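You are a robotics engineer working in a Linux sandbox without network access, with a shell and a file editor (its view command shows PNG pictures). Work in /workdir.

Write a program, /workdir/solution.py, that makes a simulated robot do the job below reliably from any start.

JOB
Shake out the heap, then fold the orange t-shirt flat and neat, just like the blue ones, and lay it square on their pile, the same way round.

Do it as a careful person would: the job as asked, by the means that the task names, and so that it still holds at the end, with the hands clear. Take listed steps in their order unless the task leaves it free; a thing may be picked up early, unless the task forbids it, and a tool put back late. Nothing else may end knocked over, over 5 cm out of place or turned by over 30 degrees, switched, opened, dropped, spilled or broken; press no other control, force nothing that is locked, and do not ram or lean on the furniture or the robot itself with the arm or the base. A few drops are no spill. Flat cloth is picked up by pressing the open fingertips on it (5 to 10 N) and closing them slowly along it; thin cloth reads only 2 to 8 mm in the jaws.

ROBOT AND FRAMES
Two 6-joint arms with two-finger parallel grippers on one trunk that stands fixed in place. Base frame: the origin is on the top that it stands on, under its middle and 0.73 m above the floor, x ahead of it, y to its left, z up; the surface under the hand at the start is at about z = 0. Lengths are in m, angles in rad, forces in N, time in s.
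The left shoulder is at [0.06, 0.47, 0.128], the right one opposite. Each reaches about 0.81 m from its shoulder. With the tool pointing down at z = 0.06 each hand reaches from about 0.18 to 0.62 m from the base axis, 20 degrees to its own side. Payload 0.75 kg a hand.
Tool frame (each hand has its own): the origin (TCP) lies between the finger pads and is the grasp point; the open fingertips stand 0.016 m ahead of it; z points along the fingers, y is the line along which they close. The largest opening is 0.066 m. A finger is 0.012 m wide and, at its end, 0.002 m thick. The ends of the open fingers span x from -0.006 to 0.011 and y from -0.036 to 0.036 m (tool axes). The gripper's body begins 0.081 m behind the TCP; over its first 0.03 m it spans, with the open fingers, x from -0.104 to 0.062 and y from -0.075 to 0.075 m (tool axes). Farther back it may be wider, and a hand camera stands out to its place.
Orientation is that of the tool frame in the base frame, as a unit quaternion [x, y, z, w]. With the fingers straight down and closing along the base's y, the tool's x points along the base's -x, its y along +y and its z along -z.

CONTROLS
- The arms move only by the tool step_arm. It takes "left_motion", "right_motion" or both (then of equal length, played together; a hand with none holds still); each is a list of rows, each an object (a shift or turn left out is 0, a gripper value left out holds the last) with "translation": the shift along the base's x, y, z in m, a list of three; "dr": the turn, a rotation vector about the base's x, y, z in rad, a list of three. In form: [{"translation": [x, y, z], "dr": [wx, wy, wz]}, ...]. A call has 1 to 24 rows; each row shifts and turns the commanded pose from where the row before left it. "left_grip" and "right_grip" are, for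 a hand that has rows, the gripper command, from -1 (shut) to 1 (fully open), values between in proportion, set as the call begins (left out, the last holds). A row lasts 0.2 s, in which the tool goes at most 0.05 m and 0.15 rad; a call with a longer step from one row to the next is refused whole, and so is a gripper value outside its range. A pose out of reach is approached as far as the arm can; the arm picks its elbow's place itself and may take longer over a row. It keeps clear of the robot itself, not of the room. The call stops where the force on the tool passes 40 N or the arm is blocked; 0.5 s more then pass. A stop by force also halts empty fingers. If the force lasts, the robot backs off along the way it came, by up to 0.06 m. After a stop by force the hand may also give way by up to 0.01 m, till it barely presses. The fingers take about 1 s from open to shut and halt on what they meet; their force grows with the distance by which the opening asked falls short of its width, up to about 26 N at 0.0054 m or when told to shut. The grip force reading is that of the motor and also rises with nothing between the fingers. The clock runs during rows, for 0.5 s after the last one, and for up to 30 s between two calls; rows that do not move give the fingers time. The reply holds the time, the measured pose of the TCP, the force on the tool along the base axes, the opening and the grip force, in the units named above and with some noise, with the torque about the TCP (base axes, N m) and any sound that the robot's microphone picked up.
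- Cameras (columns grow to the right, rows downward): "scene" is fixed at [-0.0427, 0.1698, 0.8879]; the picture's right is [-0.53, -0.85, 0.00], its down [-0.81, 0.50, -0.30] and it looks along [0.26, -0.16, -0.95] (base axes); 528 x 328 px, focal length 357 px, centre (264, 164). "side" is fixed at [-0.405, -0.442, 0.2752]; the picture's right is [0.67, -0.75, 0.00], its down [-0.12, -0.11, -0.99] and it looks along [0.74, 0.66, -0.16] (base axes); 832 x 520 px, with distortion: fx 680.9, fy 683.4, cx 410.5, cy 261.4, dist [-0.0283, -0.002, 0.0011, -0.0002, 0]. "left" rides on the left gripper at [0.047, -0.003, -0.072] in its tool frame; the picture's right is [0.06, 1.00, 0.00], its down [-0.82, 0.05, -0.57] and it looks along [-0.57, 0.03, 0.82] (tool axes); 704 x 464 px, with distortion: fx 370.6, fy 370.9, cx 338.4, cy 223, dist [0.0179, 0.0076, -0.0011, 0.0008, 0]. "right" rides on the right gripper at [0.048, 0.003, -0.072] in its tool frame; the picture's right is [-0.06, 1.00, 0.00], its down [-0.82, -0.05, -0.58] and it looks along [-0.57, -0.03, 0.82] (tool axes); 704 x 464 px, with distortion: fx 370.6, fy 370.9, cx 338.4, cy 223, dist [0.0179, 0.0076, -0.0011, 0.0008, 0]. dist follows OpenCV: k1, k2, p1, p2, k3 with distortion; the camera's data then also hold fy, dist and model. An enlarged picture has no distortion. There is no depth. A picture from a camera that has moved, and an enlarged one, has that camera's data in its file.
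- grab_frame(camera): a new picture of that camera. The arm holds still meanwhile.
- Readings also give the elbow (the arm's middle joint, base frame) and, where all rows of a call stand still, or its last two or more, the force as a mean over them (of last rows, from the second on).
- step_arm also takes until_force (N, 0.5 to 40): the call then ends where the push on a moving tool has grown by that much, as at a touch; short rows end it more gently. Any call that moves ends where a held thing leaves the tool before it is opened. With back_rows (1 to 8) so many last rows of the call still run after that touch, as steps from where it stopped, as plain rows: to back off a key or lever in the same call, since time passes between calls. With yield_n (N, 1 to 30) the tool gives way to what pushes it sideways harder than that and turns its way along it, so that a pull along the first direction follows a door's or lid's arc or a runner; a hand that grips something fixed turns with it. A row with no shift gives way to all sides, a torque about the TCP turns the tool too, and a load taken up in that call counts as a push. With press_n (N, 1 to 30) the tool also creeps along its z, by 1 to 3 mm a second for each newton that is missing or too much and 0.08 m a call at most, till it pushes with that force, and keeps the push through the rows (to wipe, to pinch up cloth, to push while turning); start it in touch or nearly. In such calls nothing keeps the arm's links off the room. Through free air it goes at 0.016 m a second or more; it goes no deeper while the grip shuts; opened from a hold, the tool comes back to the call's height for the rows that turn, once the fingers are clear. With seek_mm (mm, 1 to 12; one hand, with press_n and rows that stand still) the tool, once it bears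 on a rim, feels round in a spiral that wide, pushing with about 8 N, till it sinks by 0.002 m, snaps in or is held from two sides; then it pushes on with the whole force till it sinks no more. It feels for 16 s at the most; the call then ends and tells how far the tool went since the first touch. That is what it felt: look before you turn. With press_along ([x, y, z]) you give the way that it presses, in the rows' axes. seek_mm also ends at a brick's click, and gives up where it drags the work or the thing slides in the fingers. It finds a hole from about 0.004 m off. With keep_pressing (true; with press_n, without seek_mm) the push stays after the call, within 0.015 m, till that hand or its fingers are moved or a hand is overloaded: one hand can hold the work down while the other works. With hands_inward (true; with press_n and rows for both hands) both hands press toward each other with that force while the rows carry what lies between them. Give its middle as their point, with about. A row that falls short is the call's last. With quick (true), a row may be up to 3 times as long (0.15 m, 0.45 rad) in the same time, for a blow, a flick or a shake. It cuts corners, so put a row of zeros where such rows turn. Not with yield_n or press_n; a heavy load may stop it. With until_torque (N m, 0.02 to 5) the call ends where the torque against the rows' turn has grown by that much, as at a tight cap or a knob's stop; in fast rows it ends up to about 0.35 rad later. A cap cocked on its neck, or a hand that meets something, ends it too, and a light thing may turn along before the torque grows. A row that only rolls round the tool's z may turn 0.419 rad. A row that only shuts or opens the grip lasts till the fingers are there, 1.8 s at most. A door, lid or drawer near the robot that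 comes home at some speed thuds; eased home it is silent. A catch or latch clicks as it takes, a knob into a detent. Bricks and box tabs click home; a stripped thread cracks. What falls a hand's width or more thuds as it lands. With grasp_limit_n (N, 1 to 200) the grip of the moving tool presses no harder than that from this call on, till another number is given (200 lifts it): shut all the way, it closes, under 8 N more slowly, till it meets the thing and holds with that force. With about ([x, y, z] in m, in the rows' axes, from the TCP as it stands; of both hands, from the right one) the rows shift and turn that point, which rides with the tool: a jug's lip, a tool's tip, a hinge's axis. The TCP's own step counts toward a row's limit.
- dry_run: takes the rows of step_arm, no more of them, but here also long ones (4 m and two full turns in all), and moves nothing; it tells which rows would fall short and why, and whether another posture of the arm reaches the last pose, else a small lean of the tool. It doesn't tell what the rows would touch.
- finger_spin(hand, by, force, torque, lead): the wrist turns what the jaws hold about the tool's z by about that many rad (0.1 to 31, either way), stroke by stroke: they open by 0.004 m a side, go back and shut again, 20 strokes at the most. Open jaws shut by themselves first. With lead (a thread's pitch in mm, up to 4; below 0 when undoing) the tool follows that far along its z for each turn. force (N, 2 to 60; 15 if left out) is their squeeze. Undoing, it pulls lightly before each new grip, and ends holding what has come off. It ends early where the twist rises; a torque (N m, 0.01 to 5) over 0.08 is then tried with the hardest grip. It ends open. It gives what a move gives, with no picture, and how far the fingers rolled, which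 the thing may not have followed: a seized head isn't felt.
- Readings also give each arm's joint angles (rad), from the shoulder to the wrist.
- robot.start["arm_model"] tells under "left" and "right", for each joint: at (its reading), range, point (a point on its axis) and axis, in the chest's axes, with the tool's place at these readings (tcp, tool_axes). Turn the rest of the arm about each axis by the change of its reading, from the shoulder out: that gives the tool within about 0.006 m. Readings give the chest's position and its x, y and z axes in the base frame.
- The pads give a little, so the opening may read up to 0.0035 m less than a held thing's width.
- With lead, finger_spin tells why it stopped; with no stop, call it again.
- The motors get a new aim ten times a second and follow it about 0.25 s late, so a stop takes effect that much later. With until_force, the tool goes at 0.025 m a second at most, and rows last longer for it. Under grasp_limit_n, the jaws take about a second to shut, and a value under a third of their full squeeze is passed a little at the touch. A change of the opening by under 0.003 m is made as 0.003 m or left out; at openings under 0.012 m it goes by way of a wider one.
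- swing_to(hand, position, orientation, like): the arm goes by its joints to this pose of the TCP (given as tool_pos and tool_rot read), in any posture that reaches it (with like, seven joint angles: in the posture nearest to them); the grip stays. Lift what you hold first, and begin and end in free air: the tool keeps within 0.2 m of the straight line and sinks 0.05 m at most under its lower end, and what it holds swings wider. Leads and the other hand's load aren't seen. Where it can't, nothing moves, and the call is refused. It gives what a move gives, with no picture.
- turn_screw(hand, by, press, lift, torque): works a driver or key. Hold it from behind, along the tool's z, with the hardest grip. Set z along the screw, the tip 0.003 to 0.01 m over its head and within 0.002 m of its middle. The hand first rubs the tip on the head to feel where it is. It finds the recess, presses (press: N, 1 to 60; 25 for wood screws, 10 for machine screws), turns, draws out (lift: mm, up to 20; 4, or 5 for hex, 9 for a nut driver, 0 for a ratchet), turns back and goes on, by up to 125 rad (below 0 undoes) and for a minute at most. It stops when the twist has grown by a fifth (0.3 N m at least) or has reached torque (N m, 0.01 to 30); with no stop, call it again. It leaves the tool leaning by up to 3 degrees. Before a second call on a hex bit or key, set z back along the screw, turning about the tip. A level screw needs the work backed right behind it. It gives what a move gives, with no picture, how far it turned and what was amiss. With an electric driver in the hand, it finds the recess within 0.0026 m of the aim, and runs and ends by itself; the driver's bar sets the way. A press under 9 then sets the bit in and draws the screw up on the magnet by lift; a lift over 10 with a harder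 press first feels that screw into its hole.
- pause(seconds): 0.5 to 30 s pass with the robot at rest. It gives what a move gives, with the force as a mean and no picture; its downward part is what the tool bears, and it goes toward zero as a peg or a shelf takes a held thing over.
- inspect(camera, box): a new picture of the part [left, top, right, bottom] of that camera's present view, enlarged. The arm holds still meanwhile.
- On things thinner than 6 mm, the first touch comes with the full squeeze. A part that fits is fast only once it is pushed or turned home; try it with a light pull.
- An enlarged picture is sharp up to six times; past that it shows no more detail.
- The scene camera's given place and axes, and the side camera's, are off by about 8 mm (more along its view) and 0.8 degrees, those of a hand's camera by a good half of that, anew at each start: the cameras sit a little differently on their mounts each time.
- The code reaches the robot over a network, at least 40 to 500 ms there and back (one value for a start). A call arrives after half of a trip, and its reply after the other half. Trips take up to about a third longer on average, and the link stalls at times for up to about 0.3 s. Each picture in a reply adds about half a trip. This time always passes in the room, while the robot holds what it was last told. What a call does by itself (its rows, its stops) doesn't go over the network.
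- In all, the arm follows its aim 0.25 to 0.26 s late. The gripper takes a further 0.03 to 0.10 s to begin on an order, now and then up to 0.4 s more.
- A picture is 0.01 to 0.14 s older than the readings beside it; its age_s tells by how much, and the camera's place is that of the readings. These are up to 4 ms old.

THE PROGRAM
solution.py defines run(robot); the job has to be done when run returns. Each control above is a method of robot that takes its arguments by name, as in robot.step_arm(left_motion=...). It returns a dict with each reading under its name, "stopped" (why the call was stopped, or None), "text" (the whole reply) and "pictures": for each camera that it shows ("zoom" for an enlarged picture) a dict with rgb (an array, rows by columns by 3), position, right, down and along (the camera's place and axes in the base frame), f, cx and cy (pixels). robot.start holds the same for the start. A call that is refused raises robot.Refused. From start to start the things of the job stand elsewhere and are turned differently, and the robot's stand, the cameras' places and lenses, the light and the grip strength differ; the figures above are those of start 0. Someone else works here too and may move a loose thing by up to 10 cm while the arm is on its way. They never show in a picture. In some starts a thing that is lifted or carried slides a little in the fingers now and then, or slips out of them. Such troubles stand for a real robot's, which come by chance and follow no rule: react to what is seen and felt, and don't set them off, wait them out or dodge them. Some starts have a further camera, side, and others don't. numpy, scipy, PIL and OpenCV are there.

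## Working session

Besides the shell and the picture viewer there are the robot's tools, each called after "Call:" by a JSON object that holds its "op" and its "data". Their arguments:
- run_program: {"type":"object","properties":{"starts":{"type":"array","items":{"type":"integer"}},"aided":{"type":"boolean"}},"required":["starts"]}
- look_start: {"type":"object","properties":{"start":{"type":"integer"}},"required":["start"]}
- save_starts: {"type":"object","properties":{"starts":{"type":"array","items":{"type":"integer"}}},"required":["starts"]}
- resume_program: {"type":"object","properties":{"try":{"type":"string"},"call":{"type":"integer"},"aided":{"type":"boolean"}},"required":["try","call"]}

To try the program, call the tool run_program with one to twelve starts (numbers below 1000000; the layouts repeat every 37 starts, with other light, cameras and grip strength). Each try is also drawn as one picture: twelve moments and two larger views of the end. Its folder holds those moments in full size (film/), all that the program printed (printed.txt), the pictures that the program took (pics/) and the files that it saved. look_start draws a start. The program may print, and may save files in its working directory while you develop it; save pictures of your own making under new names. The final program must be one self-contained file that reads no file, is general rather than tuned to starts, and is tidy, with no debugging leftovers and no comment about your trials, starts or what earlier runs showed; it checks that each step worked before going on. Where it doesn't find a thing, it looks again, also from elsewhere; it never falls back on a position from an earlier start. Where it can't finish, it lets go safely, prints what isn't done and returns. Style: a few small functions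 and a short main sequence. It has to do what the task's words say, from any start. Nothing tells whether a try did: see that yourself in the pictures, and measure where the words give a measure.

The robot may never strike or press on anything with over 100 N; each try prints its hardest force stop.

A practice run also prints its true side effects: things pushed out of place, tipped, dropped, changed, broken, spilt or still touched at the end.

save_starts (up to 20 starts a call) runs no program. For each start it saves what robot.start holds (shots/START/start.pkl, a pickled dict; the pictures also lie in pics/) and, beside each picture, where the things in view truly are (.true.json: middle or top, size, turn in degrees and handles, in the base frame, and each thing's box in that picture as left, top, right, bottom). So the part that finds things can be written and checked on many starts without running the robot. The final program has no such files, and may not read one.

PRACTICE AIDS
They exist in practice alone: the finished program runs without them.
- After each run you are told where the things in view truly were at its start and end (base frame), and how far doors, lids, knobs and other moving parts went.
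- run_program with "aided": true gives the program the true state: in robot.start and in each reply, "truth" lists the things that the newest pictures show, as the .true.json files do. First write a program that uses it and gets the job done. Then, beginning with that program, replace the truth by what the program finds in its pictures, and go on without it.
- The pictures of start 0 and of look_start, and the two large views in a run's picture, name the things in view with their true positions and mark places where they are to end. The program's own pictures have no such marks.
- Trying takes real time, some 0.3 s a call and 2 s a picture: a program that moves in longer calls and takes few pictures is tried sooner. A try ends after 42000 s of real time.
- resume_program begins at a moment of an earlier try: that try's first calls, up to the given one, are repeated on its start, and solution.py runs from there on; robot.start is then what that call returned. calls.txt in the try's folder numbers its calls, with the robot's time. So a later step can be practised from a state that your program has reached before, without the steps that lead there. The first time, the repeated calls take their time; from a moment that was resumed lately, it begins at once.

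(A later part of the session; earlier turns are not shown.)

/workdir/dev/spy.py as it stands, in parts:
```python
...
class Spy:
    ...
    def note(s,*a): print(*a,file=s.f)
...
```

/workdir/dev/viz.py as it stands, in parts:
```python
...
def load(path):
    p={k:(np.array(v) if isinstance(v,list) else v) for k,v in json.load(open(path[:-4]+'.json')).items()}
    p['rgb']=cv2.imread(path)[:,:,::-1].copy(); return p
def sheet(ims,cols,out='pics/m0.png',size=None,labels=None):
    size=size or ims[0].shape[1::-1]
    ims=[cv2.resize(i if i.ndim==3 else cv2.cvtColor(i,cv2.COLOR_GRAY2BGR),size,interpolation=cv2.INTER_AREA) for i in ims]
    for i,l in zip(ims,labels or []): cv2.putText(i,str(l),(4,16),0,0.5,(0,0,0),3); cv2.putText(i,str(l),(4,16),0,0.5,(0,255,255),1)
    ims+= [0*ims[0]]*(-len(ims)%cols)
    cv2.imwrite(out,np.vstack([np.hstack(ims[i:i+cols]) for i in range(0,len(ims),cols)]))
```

View /workdir/pics/m0.png

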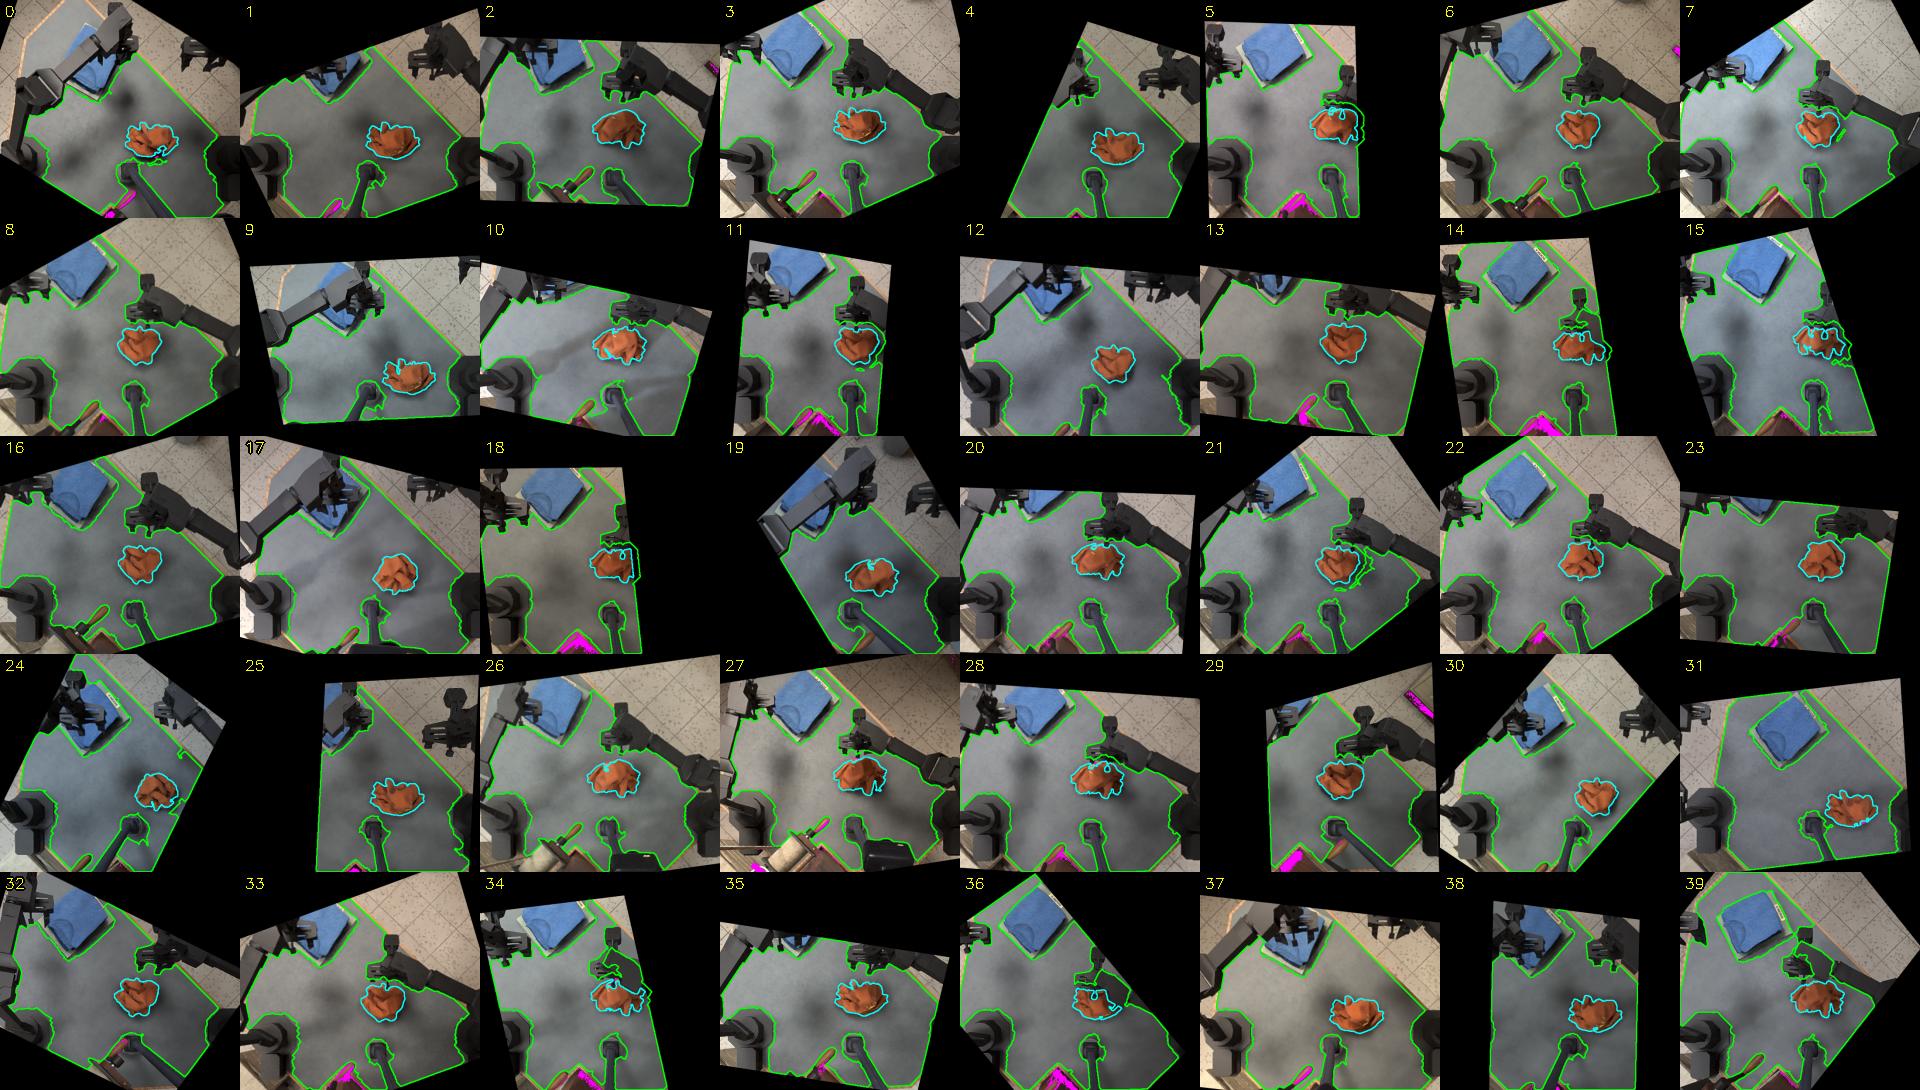

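```bash
cd /workdir; cat > dev/core.py <<'E'
import cv2
import numpy as np
from scipy import ndimage
from scipy.optimize import least_squares
from scipy.spatial.transform import Rotation

HANDS = ("left", "right")
OTHER = {"left": "right", "right": "left"}
SIDE = {"left": 1.0, "right": -1.0}
SHOULDER = {h: np.array([0.06, 0.47 * SIDE[h], 0.128]) for h in HANDS}
WRIST_REACH, HAND_LENGTH, TIP, FULL_GAP = 0.57, 0.216, 0.016, 0.066


class Setback(Exception):
    """A step did not work out."""


def unit(v):
    return np.asarray(v, float) / max(np.linalg.norm(v), 1e-9)


def at(xy, z):
    return np.array([xy[0], xy[1], z])


def heading(angle):
    return np.array([np.cos(angle), np.sin(angle)])


def bearing(hand, p):
    return np.arctan2(p[1] - SHOULDER[hand][1], p[0] - SHOULDER[hand][0])


def lean_needed(hand, p):
    d = np.asarray(p) - SHOULDER[hand]
    leans = np.linspace(0, 1.9, 191)
    wrist = np.hypot(np.hypot(*d[:2]) - HAND_LENGTH * np.sin(leans), d[2] + HAND_LENGTH * np.cos(leans))
    return leans[np.argmax(wrist <= max(WRIST_REACH, wrist.min()))]


def pose(hand, tip, yaw=None, lean=0.0, turn=(0, 0, 0)):
    b = bearing(hand, tip)
    lean = lean if lean < 0 else max(lean, lean_needed(hand, tip))
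    r = Rotation.from_rotvec(lean * at(heading(b - np.pi / 2), 0)) * Rotation.from_rotvec(turn)
    r = r * Rotation.from_euler("ZY", [b if yaw is None else yaw, np.pi])
    return np.asarray(tip) - r.apply([0, 0, TIP]), r


class Arms:
    def __init__(self, robot):
        self.robot, self.now = robot, robot.start
        self.aim = {h: self.measured(h) for h in HANDS}

    def measured(self, hand):
        return np.array(self.now[hand + "_tool_pos"]), Rotation.from_quat(self.now[hand + "_tool_rot"])

    def tip(self, hand):
        p, r = self.measured(hand)
        return p + r.apply([0, 0, TIP])

    def holds(self, hand):
        return 0.0004 < self.now[hand + "_finger_gap"] < 0.03 and self.now[hand + "_gripper_force"] > 3

    def call(self, rows, gaps=None, **options):
        args = {h + "_motion": r for h, r in rows.items()}
        args.update({h + "_grip": 2 * g / FULL_GAP - 1 for h, g in (gaps or {}).items()})
        self.now = self.robot.step_arm(**args, **options)
        for h in rows:
            (p, r), (aim, turned) = self.measured(h), self.aim[h]
            if self.now["stopped"] or (r * turned.inv()).magnitude() > 0.08:
                self.aim[h] = p, r
            elif "press_n" in options:
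                self.aim[h] = at(aim, p[2] - 0.006), turned
            else:
                self.aim[h] = p + np.clip(aim - p, -0.007, 0.007), turned
        return not self.now["stopped"]

    def go(self, paths, gaps=None, step=0.049, **options):
        rows, quick = {h: [] for h in paths}, step > 0.05
        for i in range(max(map(len, paths.values()))):
            legs = {}
            for h, path in paths.items():
                p, r = path[min(i, len(path) - 1)]
                legs[h] = p - self.aim[h][0], (r * self.aim[h][1].inv()).as_rotvec()
                self.aim[h] = p, r
            n = 1 + int(max(max(np.linalg.norm(d) / step, np.linalg.norm(w) / max(0.147, 3 * step)) for d, w in legs.values()))
            for h, (d, w) in legs.items():
                rows[h] += [{"translation": (d / n).tolist(), "dr": (w / n).tolist()}] * n
        if quick:
            options["quick"] = True
        return all(self.call({h: r[i:i + 24] for h, r in rows.items()}, gaps, **options) for i in range(0, len(rows[h]), 24))

    def stay(self, hands, count, gaps=None, **options):
        return self.call({h: [{"translation": [0, 0, 0]}] * count for h in hands}, gaps, **options)

    def shifted(self, hand, by):
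        return self.aim[hand][0] + by, self.aim[hand][1]

    def pinch(self, spots, gap=0.04, force=5, above=0.09, z=0.0):
        paths = {}
        for h, (p, yaw) in spots.items():
            rise = [self.shifted(h, [0, 0, z + above - self.tip(h)[2]])] if self.tip(h)[2] < z + above - 0.02 else []
            paths[h] = rise + [pose(h, at(p, z + above), yaw), pose(h, at(p, z + 0.012), yaw)]
        self.go(paths, {h: gap for h in spots}, step=0.07)
        self.stay(spots, 6, press_n=force, press_along=[0, 0, -1])
        self.stay(spots, 1, {h: 0 for h in spots}, press_n=force, press_along=[0, 0, -1])
        return all(self.holds(h) for h in spots)


def project(pic, points):
    d = np.asarray(points, float) - pic["position"]
    depth = np.maximum(d @ pic["along"], 1e-3)
    x, y = d @ pic["right"] / depth, d @ pic["down"] / depth
    k1, k2, p1, p2, k3 = pic.get("dist", np.zeros(5))
    r = np.minimum(x * x + y * y, 4)
    k = 1 + r * (k1 + r * (k2 + r * k3))
    x, y = x * k + 2 * p1 * x * y + p2 * (r + 2 * x * x), y * k + p1 * (r + 2 * y * y) + 2 * p2 * x * y
    return np.stack([pic["cx"] + pic["f"] * x, pic["cy"] + pic.get("fy", pic["f"]) * y], -1)


CELL = 0.002
GRID = np.stack(np.meshgrid(np.arange(0.8, -0.2, -CELL), np.arange(0.6, -0.5, -CELL), indexing="ij"), -1)


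def cells(points):
    return (GRID[0, 0] - np.asarray(points)) / CELL


def sample(field, points):
    return ndimage.map_coordinates(field, np.moveaxis(cells(points), -1, 0), order=1, mode="nearest")


def depth_in(mask):
    return (ndimage.distance_transform_edt(mask) - ndimage.distance_transform_edt(~mask)) * CELL


def top_view(pic, z=0.005):
    uv = project(pic, np.dstack([GRID, np.full(GRID.shape[:2], z)])).astype(np.float32) - 0.5
    return cv2.remap(np.ascontiguousarray(pic["rgb"]), uv[..., 0], uv[..., 1], cv2.INTER_LINEAR)


def orange(rgb):
    r, g, b = cv2.GaussianBlur(rgb, (0, 0), 0.7).astype(np.float32).transpose(2, 0, 1)
    return (r > 0.98 * g) & (r > 1.7 * b) & (r > 35)


def largest(mask):
    labels, count = ndimage.label(ndimage.binary_opening(mask, iterations=2))
    if not count:
        return labels > 0
    return ndimage.binary_fill_holes(labels == 1 + np.argmax(np.bincount(labels.ravel())[1:]))


def free_table(view, cloth):
    log = np.log(view.astype(np.float32) + 12)
    slope = np.max([ndimage.gaussian_gradient_magnitude(log[..., c], 1.5) for c in range(3)], 0)
    plain = ((slope < 0.03) | ndimage.binary_dilation(cloth, iterations=12)) & (view.max(2) > 0)
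    labels, _ = ndimage.label(ndimage.binary_opening(plain, iterations=4))
    top = ndimage.binary_closing(labels == np.bincount(labels[cloth]).argmax(), iterations=6)
    return ndimage.binary_dilation(top, iterations=3) & (np.linalg.norm(GRID, axis=2) > 0.05)
E
cat > solution.py <<'E'
import sys,traceback,pickle; sys.path.insert(0,'/workdir/dev')
from core import *
from spy import Spy
def main(robot):
    A=Arms(robot)
    def view(): return top_view(robot.grab_frame(camera='scene')['pictures']['scene'])
    A.go({h:[pose(h,[0.3,0.52*SIDE[h],0.24])] for h in HANDS},{h:0 for h in HANDS})
    v=view(); heap=largest(orange(v)&(GRID[...,0]>-0.03)); clutter=ndimage.binary_dilation(orange(v)&~ndimage.binary_dilation(heap,iterations=8),iterations=2)
    room=depth_in(free_table(v,heap))
    def look(): return largest(orange(view())&~clutter)
    cal=[]
    for pl,pr in (([0.14,0.24],[0.14,-0.1]),([0.32,0.2],[0.32,-0.06])):
        A.go({h:[pose(h,at(p,0.16),-SIDE[h]*np.pi/2,turn=[0,0.85,0])] for h,p in zip(HANDS,(pl,pr))})
        for h in HANDS:
            u,w=np.clip(project(robot.start['pictures']['scene'],A.tip(h)),[66,41],[528-66,328-41])
            cal.append((h,A.measured(h),robot.inspect(camera='scene',box=[int(u-66),int(w-41),int(u+66),int(w+41)])['pictures']['zoom']))
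    pickle.dump(cal,open('cal.pkl','wb'))
    park={h:pose(h,[0.28,0.38*SIDE[h],0.22]) for h in HANDS}
    A.go({h:[park[h]] for h in HANDS},{h:0.05 for h in HANDS})
    # site
    best=(-9,)
    C=GRID[150:380:4,100:420:4].reshape(-1,2)
    box=np.array([(a,b) for a in np.linspace(-0.15,0.13,8) for b in np.linspace(-0.23,0.23,24)])
    for ang in np.radians(np.arange(-35,36,5)):
        n,t=heading(ang),heading(ang+np.pi/2)
        m=sample(room,C[:,None]+box[:,:1]*n+box[:,1:]*t).min(1)
        for h in HANDS:
            for a in (-0.15,0.17):
                d=np.linalg.norm(C+a*n+0.21*SIDE[h]*t-SHOULDER[h][:2],axis=1); m=np.minimum(m,np.minimum(d-0.17,0.68-d))
        m-=0.02*abs(ang)
        if m.max()>best[0]: best=(m.max(),C[m.argmax()],ang)
    robot.note('site',best); _,site,ang=best; n,t=heading(ang),heading(ang+np.pi/2)
    c=GRID[look()].mean(0); robot.note('heap',c)
    h='right'
    A.go({h:[pose(h,at(c,0.16)),pose(h,at(c,0.04))]},{h:0.04},step=0.07)
    A.go({h:[A.shifted(h,[0,0,0.003])]},{h:0},step=0.0011)
    mid=np.array([np.clip(site[0],0.16,0.21),np.clip(site[1],-0.04,0.04)])
    for k in range(2):
        s=SIDE[h]; o=OTHER[h]; L=0.36 if k==0 else 0.55
        A.go({h:[pose(h,at(mid+[0,0.08*s],0.35)),pose(h,at(mid,L+0.03)),pose(h,at(mid+[0,0.04*s],L-0.07)),pose(h,at(mid+[0,0.24*s],L-0.27))],o:[park[o]]},{o:0.05},step=0.07)
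        for tries in range(3):
            P=GRID[look()]; d=-s*P[:,1]; tip=P[d>d.max()-0.004].mean(0); near=P[np.linalg.norm(P-tip,axis=1)<0.05].mean(0)
            g=tip+0.018*unit(near-tip); robot.note('tip',tip,g)
            if A.pinch({o:(g,None)},gap=0.045): break
            A.go({o:[park[o]]})
        if k==0: A.go({h:[A.shifted(h,[0,0,0.06])]},{h:0.05},step=0.035)
        h=o
    def spread(w,drop,end=0.17):
        def both(a,z): return {h:pose(h,at(site+a*n+SIDE[h]*w/2*t,z)) for h in HANDS}
        def go(seq,**k):
            ps=[both(*q) for q in seq]; return A.go({h:[p[h] for p in ps] for h in HANDS},**k)
        z=drop+0.06
        go([(0,z)],step=0.07)
        go([(0.06,z+0.03),(-0.03,z-0.02),(0.06,z+0.03),(-0.03,z-0.02),(0,z)],step=0.13)
        robot.grab_frame(camera='side')
        go([(-0.14,drop+0.01),(-0.12,drop-0.06),(end-0.04,0.1),(end,0.06)])
        robot.grab_frame(camera='side'); return look()
    m=spread(0.48,0.35)
    K=np.array(robot.truth['own_corners'])[:,:2]; neck=np.array(robot.truth['neck'])[:2]
    D=np.array([[np.linalg.norm(K[i]-A.tip(h)[:2]) for i in range(4)] for h in HANDS]); robot.note('held',D.round(2).tolist())
    hi,i=np.unravel_index(D[:,:2].argmin(),(2,2))
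    if D[hi,i]>0.1: return
    o=OTHER[HANDS[hi]]; E=GRID[m&~ndimage.binary_erosion(m)]
    sh=E[np.argmin((np.linalg.norm(E-K[3-i],axis=1)-0.12)**2+(np.linalg.norm(E-neck,axis=1)-0.167)**2+(np.linalg.norm(E-K[i],axis=1)-0.42)**2)]
    P=GRID[m]; g=sh+0.015*unit(P[np.linalg.norm(P-sh,axis=1)<0.04].mean(0)-sh); robot.note('shoulder',sh,g)
    A.go({o:[A.shifted(o,[0,0,0.06])]},{o:0.05},step=0.035); look()
    A.pinch({o:(g,None)})
    spread(0.39,0.42,0.2)
    A.go({h:[A.shifted(h,[0,0,0.06])] for h in HANDS},{h:0.05 for h in HANDS},step=0.035)
    A.go({h:[park[h]] for h in HANDS},step=0.07); look()
    u,w=np.clip(project(robot.start['pictures']['scene'],at(site,0)),[132,82],[528-132,328-82])
    robot.inspect(camera='scene',box=[int(u-132),int(w-82),int(u+132),int(w+82)])
def run(robot):
    robot=Spy(robot)
    try: main(robot)
    except Exception: robot.note(traceback.format_exc()); print('EXC')
E
cat > dev/fake.py <<'E'
"""Kinematic stand-in that only catches coding errors before a slow run."""
import pickle, json, sys, os, runpy, numpy as np
from scipy.spatial.transform import Rotation as R
class Fake:
    class Refused(Exception): pass
    def __init__(s,n):
        s.start=pickle.load(open(f'/workdir/shots/{n}/start.pkl','rb')); s.start['truth']=json.load(open(f'/workdir/shots/{n}/pics/000_scene.true.json'))['things']; s.s=dict(s.start); s.s['text']=''
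    def step_arm(s,**k):
        s.s=dict(s.s); m=3 if k.get('quick') else 1; ns=set()
        for h in('left','right'):
            rows=k.get(h+'_motion')
            if rows is None: assert h+'_grip' not in k; continue
            assert 1<=len(rows)<=24; ns.add(len(rows)); json.dumps(rows)
            for r in rows:
                d,w=np.array(r.get('translation',[0,0,0])),np.array(r.get('dr',[0,0,0.]))
                assert np.linalg.norm(d)<=0.05*m and np.linalg.norm(w)<=0.15*m,(d,w)
                s.s[h+'_tool_pos']=(s.s[h+'_tool_pos']+d).round(4).tolist(); s.s[h+'_tool_rot']=(R.from_rotvec(w)*R.from_quat(s.s[h+'_tool_rot'])).as_quat().tolist()
                wr=np.array(s.s[h+'_tool_pos'])-R.from_quat(s.s[h+'_tool_rot']).apply([0,0,0.2])-[0.06,0.47 if h=='left' else -0.47,0.128]
                if not 0.17<np.linalg.norm(wr)<0.595: print('wrist',h,np.linalg.norm(wr).round(3),s.s[h+'_tool_pos'])
            if h+'_grip' in k:
                assert -1<=k[h+'_grip']<=1; s.s[h+'_finger_gap']=max(0.003,(k[h+'_grip']+1)*0.033); s.s[h+'_gripper_force']=26 if k[h+'_grip']==-1 else 0
        assert len(ns)==1; s.s['time_s']=round(s.s['time_s']+0.75+0.2*ns.pop(),1); return s.s
    def grab_frame(s,camera): return {'pictures':{camera:s.start['pictures'][camera]},'truth':s.start['truth']}
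    def inspect(s,camera,box): return {'pictures':{'zoom':s.start['pictures'][camera]}}
    def pause(s,seconds): return s.s
os.makedirs('/tmp/fake',exist_ok=True); os.chdir('/tmp/fake')
for n in sys.argv[1:]:
    f=Fake(int(n)); runpy.run_path('/workdir/solution.py')['run'](f); print(n,'t',f.s['time_s']); os.system("grep -E 'site|Error|File' log.txt")
E
python3 dev/fake.py 3 6 15 22 12 9 0 19 24 5 4 31
```

```text
site (np.float64(0.005656854249492442), array([0.22 , 0.048]), np.float64(0.0))
site (np.float64(-0.005273915966541075), array([0.204, 0.072]), np.float64(-0.08726646259971647))
site (np.float64(-0.0014896376157461661), array([0.268, 0.272]), np.float64(-0.5235987755982988))
site (np.float64(-0.002098340273785756), array([ 0.204, -0.016]), np.float64(-0.2617993877991494))
site (np.float64(0.008531560254464336), array([0.212, 0.04 ]), np.float64(0.17453292519943295))
site (np.float64(-0.014643656943166146), array([ 0.156, -0.136]), np.float64(-0.4363323129985824))
site (np.float64(0.0009776446977212232), array([0.212, 0.064]), np.float64(0.08726646259971647))
site (np.float64(0.003137630542988157), array([ 0.204, -0.072]), np.float64(-0.5235987755982988))
site (np.float64(0.016332060685219134), array([0.228, 0.064]), np.float64(0.4363323129985824))
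site (np.float64(-0.011587402263514245), array([0.18, 0.12]), np.float64(0.08726646259971647))
site (np.float64(-0.012000000000000616), array([ 0.188, -0.048]), np.float64(0.0))
site (np.float64(-0.017878106893043113), array([ 0.164, -0.152]), np.float64(-0.3490658503988659))
wrist right 0.613 [0.3314, -0.0601, 0.1706]
3 t 42.1
wrist right 0.614 [0.3321, -0.0603, 0.1708]
6 t 42.5
wrist right 0.613 [0.3313, -0.0604, 0.1709]
15 t 61.5
wrist right 0.613 [0.3313, -0.0599, 0.1703]
22 t 42.2
wrist right 0.614 [0.3316, -0.0598, 0.171]
12 t 42.5
wrist right 0.614 [0.3317, -0.0602, 0.1705]
9 t 44.8
wrist right 0.614 [0.3316, -0.0602, 0.1706]
0 t 42.4
wrist right 0.614 [0.3319, -0.0602, 0.171]
19 t 42.2
wrist right 0.613 [0.3312, -0.0599, 0.1704]
24 t 42.1
wrist right 0.614 [0.3312, -0.0595, 0.1708]
5 t 43.4
wrist right 0.613 [0.3313, -0.0602, 0.171]
4 t 43.1
wrist right 0.614 [0.3316, -0.0599, 0.1707]
31 t 44.5
```

```bash
cd /workdir && ls . dev runs && cat dev/core.py && cat solution.py && cat dev/spy.py
```

```text
.:
dev
pics
runs
shots
solution.py
start0

dev:
__pycache__
core.py
fake.py
spy.py
strip.py
viz.py

runs:
003_start22
004_start22
005_start0
005_start12
005_start16
005_start26
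005_start3
005_start5
006_start12
006_start15
006_start22
006_start3
006_start6
006_start9
import cv2
import numpy as np
from scipy import ndimage
from scipy.optimize import least_squares
from scipy.spatial.transform import Rotation

HANDS = ("left", "right")
OTHER = {"left": "right", "right": "left"}
SIDE = {"left": 1.0, "right": -1.0}
SHOULDER = {h: np.array([0.06, 0.47 * SIDE[h], 0.128]) for h in HANDS}
WRIST_REACH, HAND_LENGTH, TIP, FULL_GAP = 0.57, 0.216, 0.016, 0.066


class Setback(Exception):
    """A step did not work out."""


def unit(v):
    return np.asarray(v, float) / max(np.linalg.norm(v), 1e-9)


def at(xy, z):
    return np.array([xy[0], xy[1], z])


def heading(angle):
    return np.array([np.cos(angle), np.sin(angle)])


def bearing(hand, p):
    return np.arctan2(p[1] - SHOULDER[hand][1], p[0] - SHOULDER[hand][0])


def lean_needed(hand, p):
    d = np.asarray(p) - SHOULDER[hand]
    leans = np.linspace(0, 1.9, 191)
    wrist = np.hypot(np.hypot(*d[:2]) - HAND_LENGTH * np.sin(leans), d[2] + HAND_LENGTH * np.cos(leans))
    return leans[np.argmax(wrist <= max(WRIST_REACH, wrist.min()))]


def pose(hand, tip, yaw=None, lean=0.0, turn=(0, 0, 0)):
    b = bearing(hand, tip)
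    lean = lean if lean < 0 else max(lean, lean_needed(hand, tip))
    r = Rotation.from_rotvec(lean * at(heading(b - np.pi / 2), 0)) * Rotation.from_rotvec(turn)
    r = r * Rotation.from_euler("ZY", [b if yaw is None else yaw, np.pi])
    return np.asarray(tip) - r.apply([0, 0, TIP]), r


class Arms:
    def __init__(self, robot):
        self.robot, self.now = robot, robot.start
        self.aim = {h: self.measured(h) for h in HANDS}

    def measured(self, hand):
        return np.array(self.now[hand + "_tool_pos"]), Rotation.from_quat(self.now[hand + "_tool_rot"])

    def tip(self, hand):
        p, r = self.measured(hand)
        return p + r.apply([0, 0, TIP])

    def holds(self, hand):
        return 0.0004 < self.now[hand + "_finger_gap"] < 0.03 and self.now[hand + "_gripper_force"] > 3

    def call(self, rows, gaps=None, **options):
        args = {h + "_motion": r for h, r in rows.items()}
        args.update({h + "_grip": 2 * g / FULL_GAP - 1 for h, g in (gaps or {}).items()})
        self.now = self.robot.step_arm(**args, **options)
        for h in rows:
            (p, r), (aim, turned) = self.measured(h), self.aim[h]
            if self.now["stopped"] or (r * turned.inv()).magnitude() > 0.08:
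                self.aim[h] = p, r
            elif "press_n" in options:
                self.aim[h] = at(aim, p[2] - 0.006), turned
            else:
                self.aim[h] = p + np.clip(aim - p, -0.007, 0.007), turned
        return not self.now["stopped"]

    def go(self, paths, gaps=None, step=0.049, **options):
        rows, quick = {h: [] for h in paths}, step > 0.05
        for i in range(max(map(len, paths.values()))):
            legs = {}
            for h, path in paths.items():
                p, r = path[min(i, len(path) - 1)]
                legs[h] = p - self.aim[h][0], (r * self.aim[h][1].inv()).as_rotvec()
                self.aim[h] = p, r
            n = 1 + int(max(max(np.linalg.norm(d) / step, np.linalg.norm(w) / max(0.147, 3 * step)) for d, w in legs.values()))
            for h, (d, w) in legs.items():
                rows[h] += [{"translation": (d / n).tolist(), "dr": (w / n).tolist()}] * n
        if quick:
            options["quick"] = True
        return all(self.call({h: r[i:i + 24] for h, r in rows.items()}, gaps, **options) for i in range(0, len(rows[h]), 24))

    def stay(self, hands, count, gaps=None, **options):
        return self.call({h: [{"translation": [0, 0, 0]}] * count for h in hands}, gaps, **options)

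    def shifted(self, hand, by):
        return self.aim[hand][0] + by, self.aim[hand][1]

    def pinch(self, spots, gap=0.04, force=5, above=0.09, z=0.0):
        paths = {}
        for h, (p, yaw) in spots.items():
            rise = [self.shifted(h, [0, 0, z + above - self.tip(h)[2]])] if self.tip(h)[2] < z + above - 0.02 else []
            paths[h] = rise + [pose(h, at(p, z + above), yaw), pose(h, at(p, z + 0.012), yaw)]
        self.go(paths, {h: gap for h in spots}, step=0.07)
        self.stay(spots, 6, press_n=force, press_along=[0, 0, -1])
        self.stay(spots, 1, {h: 0 for h in spots}, press_n=force, press_along=[0, 0, -1])
        return all(self.holds(h) for h in spots)


def project(pic, points):
    d = np.asarray(points, float) - pic["position"]
    depth = np.maximum(d @ pic["along"], 1e-3)
    x, y = d @ pic["right"] / depth, d @ pic["down"] / depth
    k1, k2, p1, p2, k3 = pic.get("dist", np.zeros(5))
    r = np.minimum(x * x + y * y, 4)
    x, y = x * k + 2 * p1 * x * y + p2 * (r + 2 * x * x), y * k + p1 * (r + 2 * y * y) + 2 * p2 * x * y
    return np.stack([pic["cx"] + pic["f"] * x, pic["cy"] + pic.get("fy", pic["f"]) * y], -1)


CELL = 0.002
GRID = np.stack(np.meshgrid(np.arange(0.8, -0.2, -CELL), np.arange(0.6, -0.5, -CELL), indexing="ij"), -1)


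def cells(points):
    return (GRID[0, 0] - np.asarray(points)) / CELL


def sample(field, points):
    return ndimage.map_coordinates(field, np.moveaxis(cells(points), -1, 0), order=1, mode="nearest")


def depth_in(mask):
    return (ndimage.distance_transform_edt(mask) - ndimage.distance_transform_edt(~mask)) * CELL


def top_view(pic, z=0.005):
    uv = project(pic, np.dstack([GRID, np.full(GRID.shape[:2], z)])).astype(np.float32) - 0.5
    return cv2.remap(np.ascontiguousarray(pic["rgb"]), uv[..., 0], uv[..., 1], cv2.INTER_LINEAR)


def orange(rgb):
    r, g, b = cv2.GaussianBlur(rgb, (0, 0), 0.7).astype(np.float32).transpose(2, 0, 1)
    return (r > 0.98 * g) & (r > 1.7 * b) & (r > 35)


def largest(mask):
    labels, count = ndimage.label(ndimage.binary_opening(mask, iterations=2))
    if not count:
        return labels > 0
    return ndimage.binary_fill_holes(labels == 1 + np.argmax(np.bincount(labels.ravel())[1:]))


def free_table(view, cloth):
    log = np.log(view.astype(np.float32) + 12)
    slope = np.max([ndimage.gaussian_gradient_magnitude(log[..., c], 1.5) for c in range(3)], 0)
    plain = ((slope < 0.03) | ndimage.binary_dilation(cloth, iterations=12)) & (view.max(2) > 0)
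    labels, _ = ndimage.label(ndimage.binary_opening(plain, iterations=4))
    top = ndimage.binary_closing(labels == np.bincount(labels[cloth]).argmax(), iterations=6)
    return ndimage.binary_dilation(top, iterations=3) & (np.linalg.norm(GRID, axis=2) > 0.05)
import sys,traceback,pickle; sys.path.insert(0,'/workdir/dev')
from core import *
from spy import Spy
def main(robot):
    A=Arms(robot)
    def view(): return top_view(robot.grab_frame(camera='scene')['pictures']['scene'])
    A.go({h:[pose(h,[0.3,0.52*SIDE[h],0.24])] for h in HANDS},{h:0 for h in HANDS})
    v=view(); heap=largest(orange(v)&(GRID[...,0]>-0.03)); clutter=ndimage.binary_dilation(orange(v)&~ndimage.binary_dilation(heap,iterations=8),iterations=2)
    room=depth_in(free_table(v,heap))
    def look(): return largest(orange(view())&~clutter)
    cal=[]
    for pl,pr in (([0.14,0.24],[0.14,-0.1]),([0.32,0.2],[0.32,-0.06])):
        A.go({h:[pose(h,at(p,0.16),-SIDE[h]*np.pi/2,turn=[0,0.85,0])] for h,p in zip(HANDS,(pl,pr))})
        for h in HANDS:
            u,w=np.clip(project(robot.start['pictures']['scene'],A.tip(h)),[66,41],[528-66,328-41])
            cal.append((h,A.measured(h),robot.inspect(camera='scene',box=[int(u-66),int(w-41),int(u+66),int(w+41)])['pictures']['zoom']))
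    pickle.dump(cal,open('cal.pkl','wb'))
    park={h:pose(h,[0.28,0.38*SIDE[h],0.22]) for h in HANDS}
    A.go({h:[park[h]] for h in HANDS},{h:0.05 for h in HANDS})
    # site
    best=(-9,)
    C=GRID[150:380:4,100:420:4].reshape(-1,2)
    box=np.array([(a,b) for a in np.linspace(-0.15,0.13,8) for b in np.linspace(-0.23,0.23,24)])
    for ang in np.radians(np.arange(-35,36,5)):
        n,t=heading(ang),heading(ang+np.pi/2)
        m=sample(room,C[:,None]+box[:,:1]*n+box[:,1:]*t).min(1)
        for h in HANDS:
            for a in (-0.15,0.17):
                d=np.linalg.norm(C+a*n+0.21*SIDE[h]*t-SHOULDER[h][:2],axis=1); m=np.minimum(m,np.minimum(d-0.17,0.68-d))
        m-=0.02*abs(ang)
        if m.max()>best[0]: best=(m.max(),C[m.argmax()],ang)
    robot.note('site',best); _,site,ang=best; n,t=heading(ang),heading(ang+np.pi/2)
    c=GRID[look()].mean(0); robot.note('heap',c)
    h='right'
    A.go({h:[pose(h,at(c,0.16)),pose(h,at(c,0.04))]},{h:0.04},step=0.07)
    A.go({h:[A.shifted(h,[0,0,0.003])]},{h:0},step=0.0011)
    mid=np.array([np.clip(site[0],0.16,0.21),np.clip(site[1],-0.04,0.04)])
    for k in range(2):
        s=SIDE[h]; o=OTHER[h]; L=0.36 if k==0 else 0.55
        A.go({h:[pose(h,at(mid+[0,0.08*s],0.35)),pose(h,at(mid,L+0.03)),pose(h,at(mid+[0,0.04*s],L-0.07)),pose(h,at(mid+[0,0.24*s],L-0.27))],o:[park[o]]},{o:0.05},step=0.07)
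        for tries in range(3):
            P=GRID[look()]; d=-s*P[:,1]; tip=P[d>d.max()-0.004].mean(0); near=P[np.linalg.norm(P-tip,axis=1)<0.05].mean(0)
            g=tip+0.018*unit(near-tip); robot.note('tip',tip,g)
            if A.pinch({o:(g,None)},gap=0.045): break
            A.go({o:[park[o]]})
        if k==0: A.go({h:[A.shifted(h,[0,0,0.06])]},{h:0.05},step=0.035)
        h=o
    def spread(w,drop,end=0.17):
        def both(a,z): return {h:pose(h,at(site+a*n+SIDE[h]*w/2*t,z)) for h in HANDS}
        def go(seq,**k):
            ps=[both(*q) for q in seq]; return A.go({h:[p[h] for p in ps] for h in HANDS},**k)
        z=drop+0.06
        go([(0,z)],step=0.07)
        go([(0.06,z+0.03),(-0.03,z-0.02),(0.06,z+0.03),(-0.03,z-0.02),(0,z)],step=0.13)
        robot.grab_frame(camera='side')
        go([(-0.14,drop+0.01),(-0.12,drop-0.06),(end-0.04,0.1),(end,0.06)])
        robot.grab_frame(camera='side'); return look()
    m=spread(0.48,0.35)
    K=np.array(robot.truth['own_corners'])[:,:2]; neck=np.array(robot.truth['neck'])[:2]
    D=np.array([[np.linalg.norm(K[i]-A.tip(h)[:2]) for i in range(4)] for h in HANDS]); robot.note('held',D.round(2).tolist())
    hi,i=np.unravel_index(D[:,:2].argmin(),(2,2))
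    if D[hi,i]>0.1: return
    o=OTHER[HANDS[hi]]; E=GRID[m&~ndimage.binary_erosion(m)]
    sh=E[np.argmin((np.linalg.norm(E-K[3-i],axis=1)-0.12)**2+(np.linalg.norm(E-neck,axis=1)-0.167)**2+(np.linalg.norm(E-K[i],axis=1)-0.42)**2)]
    P=GRID[m]; g=sh+0.015*unit(P[np.linalg.norm(P-sh,axis=1)<0.04].mean(0)-sh); robot.note('shoulder',sh,g)
    A.go({o:[A.shifted(o,[0,0,0.06])]},{o:0.05},step=0.035); look()
    A.pinch({o:(g,None)})
    spread(0.39,0.42,0.2)
    A.go({h:[A.shifted(h,[0,0,0.06])] for h in HANDS},{h:0.05 for h in HANDS},step=0.035)
    A.go({h:[park[h]] for h in HANDS},step=0.07); look()
    u,w=np.clip(project(robot.start['pictures']['scene'],at(site,0)),[132,82],[528-132,328-82])
    robot.inspect(camera='scene',box=[int(u-132),int(w-82),int(u+132),int(w+82)])
def run(robot):
    robot=Spy(robot)
    try: main(robot)
    except Exception: robot.note(traceback.format_exc()); print('EXC')
"""Development wrapper: logs each call to log.txt instead of printing."""
import time, json, numpy as np
class Spy:
    def __init__(s, robot):
        s.r=robot; s.start=robot.start; s.Refused=robot.Refused; s.f=open('log.txt','w',buffering=1); s.n=0; s.t0=time.time(); s.truth=None; s.last=robot.start
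        s.see(robot.start)
    def see(s,r):
        for t in r.get('truth') or []:
            if 'orange' in t['name']:
                s.truth=t; s.note('   TRUTH',json.dumps({k:t[k] for k in t if k not in('name','box')}))
    def note(s,*a): print(*a,file=s.f)
    def __getattr__(s,name):
        fn=getattr(s.r,name)
        def w(**k):
            r=fn(**k); s.n+=1
            d={a:(len(b) if a.endswith('motion') else (round(b,2) if isinstance(b,float) else b)) for a,b in k.items() if a!='press_along'}
            m=f"{s.n} {name} {' '.join(f'{a}={b}' for a,b in d.items())} w={time.time()-s.t0:.0f}".replace('_motion','')
            if 'left_tool_pos' in r:
                s.last=r; m+=f" t={r['time_s']}"
                for h in ('left','right'):
                    if h+'_motion' in k: m+=f" {h[0].upper()}{r[h+'_tool_pos']} F{r[h+'_ft_force']} g={r[h+'_finger_gap']}"
                x=[l for l in r['text'].split('\n') if not l.startswith(('left_','right_','chest','time_s','stops so')) and 'joints allow' not in l]
                if x: m+=' !! '+' | '.join(x)[:260]
            s.note(m); s.see(r); return r
        return w
```

```bash
cd /workdir && cat dev/viz.py dev/strip.py dev/fake.py
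```

```text
import numpy as np, cv2, pickle, json, glob, os
np.set_printoptions(precision=4,suppress=True,linewidth=160)
def project(p,P):
    d=np.asarray(P,float)-p['position']; z=np.maximum(d@p['along'],1e-3); x=d@p['right']/z; y=d@p['down']/z
    if 'dist' in p:
        k1,k2,p1,p2,k3=p['dist']; r=np.minimum(x*x+y*y,4); k=1+r*(k1+r*(k2+r*k3))
        x,y=x*k+2*p1*x*y+p2*(r+2*x*x),y*k+p1*(r+2*y*y)+2*p2*x*y
    return np.stack([p['cx']+p['f']*x,p['cy']+p.get('fy',p['f'])*y],-1)
def top(p,z=0,x=(0.75,-0.15),y=(0.55,-0.5),res=0.0015):
    X,Y=np.meshgrid(np.arange(x[0],x[1],-res),np.arange(y[0],y[1],-res),indexing='ij')
    uv=project(p,np.stack([X,Y,0*X+z],-1)).astype('f4')-0.5
    return cv2.remap(np.ascontiguousarray(p['rgb'][:,:,::-1]),uv[...,0],uv[...,1],cv2.INTER_LINEAR)
def load(path):
    p={k:(np.array(v) if isinstance(v,list) else v) for k,v in json.load(open(path[:-4]+'.json')).items()}
    p['rgb']=cv2.imread(path)[:,:,::-1].copy(); return p
def sheet(ims,cols,out='pics/m0.png',size=None,labels=None):
    size=size or ims[0].shape[1::-1]
    ims=[cv2.resize(i if i.ndim==3 else cv2.cvtColor(i,cv2.COLOR_GRAY2BGR),size,interpolation=cv2.INTER_AREA) for i in ims]
    for i,l in zip(ims,labels or []): cv2.putText(i,str(l),(4,16),0,0.5,(0,0,0),3); cv2.putText(i,str(l),(4,16),0,0.5,(0,255,255),1)
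    ims+= [0*ims[0]]*(-len(ims)%cols)
    cv2.imwrite(out,np.vstack([np.hstack(ims[i:i+cols]) for i in range(0,len(ims),cols)]))
import sys; sys.path.insert(0,'/workdir/dev')
from viz import *
# usage: strip.py RUNGLOB cam first last [width]
runs=sorted(glob.glob('runs/'+sys.argv[1])); cam=sys.argv[2]; a,b=int(sys.argv[3]),(int(sys.argv[4]) or None); W=int(sys.argv[5]) if len(sys.argv)>5 else 300
rows=[];labs=[]
for r in runs:
    fs=sorted(f for c in cam.split(',') for f in glob.glob(f'{r}/pics/*_{c}.png'))[a:b]
    rows.append([(top(load(f),x=(0.65,-0.1),y=(0.52,-0.48)) if ('scene' in f or 'zoom' in f) else cv2.imread(f)) for f in fs]); labs.append([r.split('start')[1]+':'+os.path.basename(f)[:3] for f in fs])
n=int(sys.argv[6]) if len(sys.argv)>6 else max(map(len,rows)); ims=[];L=[]
for r,l in zip(rows,labs):
    k=0 if len(sys.argv)>7 else -len(r)%n
    ims+=r+[np.zeros((9,9,3),'u1')]*k; L+=l+['']*k
sheet(ims,n,size=(W,int(W*(0.75 if 'scene' in cam or 'zoom' in cam else 0.63))),labels=L)
"""Kinematic stand-in that only catches coding errors before a slow run."""
import pickle, json, sys, os, runpy, numpy as np
from scipy.spatial.transform import Rotation as R
class Fake:
    class Refused(Exception): pass
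    def __init__(s,n):
        s.start=pickle.load(open(f'/workdir/shots/{n}/start.pkl','rb')); s.start['truth']=json.load(open(f'/workdir/shots/{n}/pics/000_scene.true.json'))['things']; s.s=dict(s.start); s.s['text']=''
    def step_arm(s,**k):
        s.s=dict(s.s); m=3 if k.get('quick') else 1; ns=set()
        for h in('left','right'):
            rows=k.get(h+'_motion')
            if rows is None: assert h+'_grip' not in k; continue
            assert 1<=len(rows)<=24; ns.add(len(rows)); json.dumps(rows)
            for r in rows:
                d,w=np.array(r.get('translation',[0,0,0])),np.array(r.get('dr',[0,0,0.]))
                assert np.linalg.norm(d)<=0.05*m and np.linalg.norm(w)<=0.15*m,(d,w)
                s.s[h+'_tool_pos']=(s.s[h+'_tool_pos']+d).round(4).tolist(); s.s[h+'_tool_rot']=(R.from_rotvec(w)*R.from_quat(s.s[h+'_tool_rot'])).as_quat().tolist()
                wr=np.array(s.s[h+'_tool_pos'])-R.from_quat(s.s[h+'_tool_rot']).apply([0,0,0.2])-[0.06,0.47 if h=='left' else -0.47,0.128]
                if not 0.17<np.linalg.norm(wr)<0.595: print('wrist',h,np.linalg.norm(wr).round(3),s.s[h+'_tool_pos'])
            if h+'_grip' in k:
                assert -1<=k[h+'_grip']<=1; s.s[h+'_finger_gap']=max(0.003,(k[h+'_grip']+1)*0.033); s.s[h+'_gripper_force']=26 if k[h+'_grip']==-1 else 0
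        assert len(ns)==1; s.s['time_s']=round(s.s['time_s']+0.75+0.2*ns.pop(),1); return s.s
    def grab_frame(s,camera): return {'pictures':{camera:s.start['pictures'][camera]},'truth':s.start['truth']}
    def inspect(s,camera,box): return {'pictures':{'zoom':s.start['pictures'][camera]}}
    def pause(s,seconds): return s.s
os.makedirs('/tmp/fake',exist_ok=True); os.chdir('/tmp/fake')
for n in sys.argv[1:]:
    f=Fake(int(n)); runpy.run_path('/workdir/solution.py')['run'](f); print(n,'t',f.s['time_s']); os.system("grep -E 'site|Error|File' log.txt")
```

```bash
cd /workdir && sed -i 's/\[0.32,-0.06\]/[0.29,-0.1]/' solution.py && python3 dev/fake.py 3 0 && python3 - <<'E'
import sys; sys.path.insert(0,'dev')
from viz import sheet
from core import *
import pickle
ims=[];L=[]
for n in (3,6,15,22,12,9,0,19,24,5,4,31):
    s=pickle.load(open(f'shots/{n}/start.pkl','rb')); v=top_view(s['pictures']['scene'])
    m=orange(v); h=largest(m&(GRID[...,0]>-0.03))
    o=v[:,:,::-1].copy(); o[m&~ndimage.binary_erosion(m)]=(0,255,0); o[h&~ndimage.binary_erosion(h)]=(255,0,0)
    ims.append(o);L.append(n)
sheet(ims,4,size=(385,350),labels=L)
E
```

```text
site (np.float64(0.005656854249492442), array([0.22 , 0.048]), np.float64(0.0))
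site (np.float64(0.0009776446977212232), array([0.212, 0.064]), np.float64(0.08726646259971647))
3 t 42.1
0 t 42.4
```

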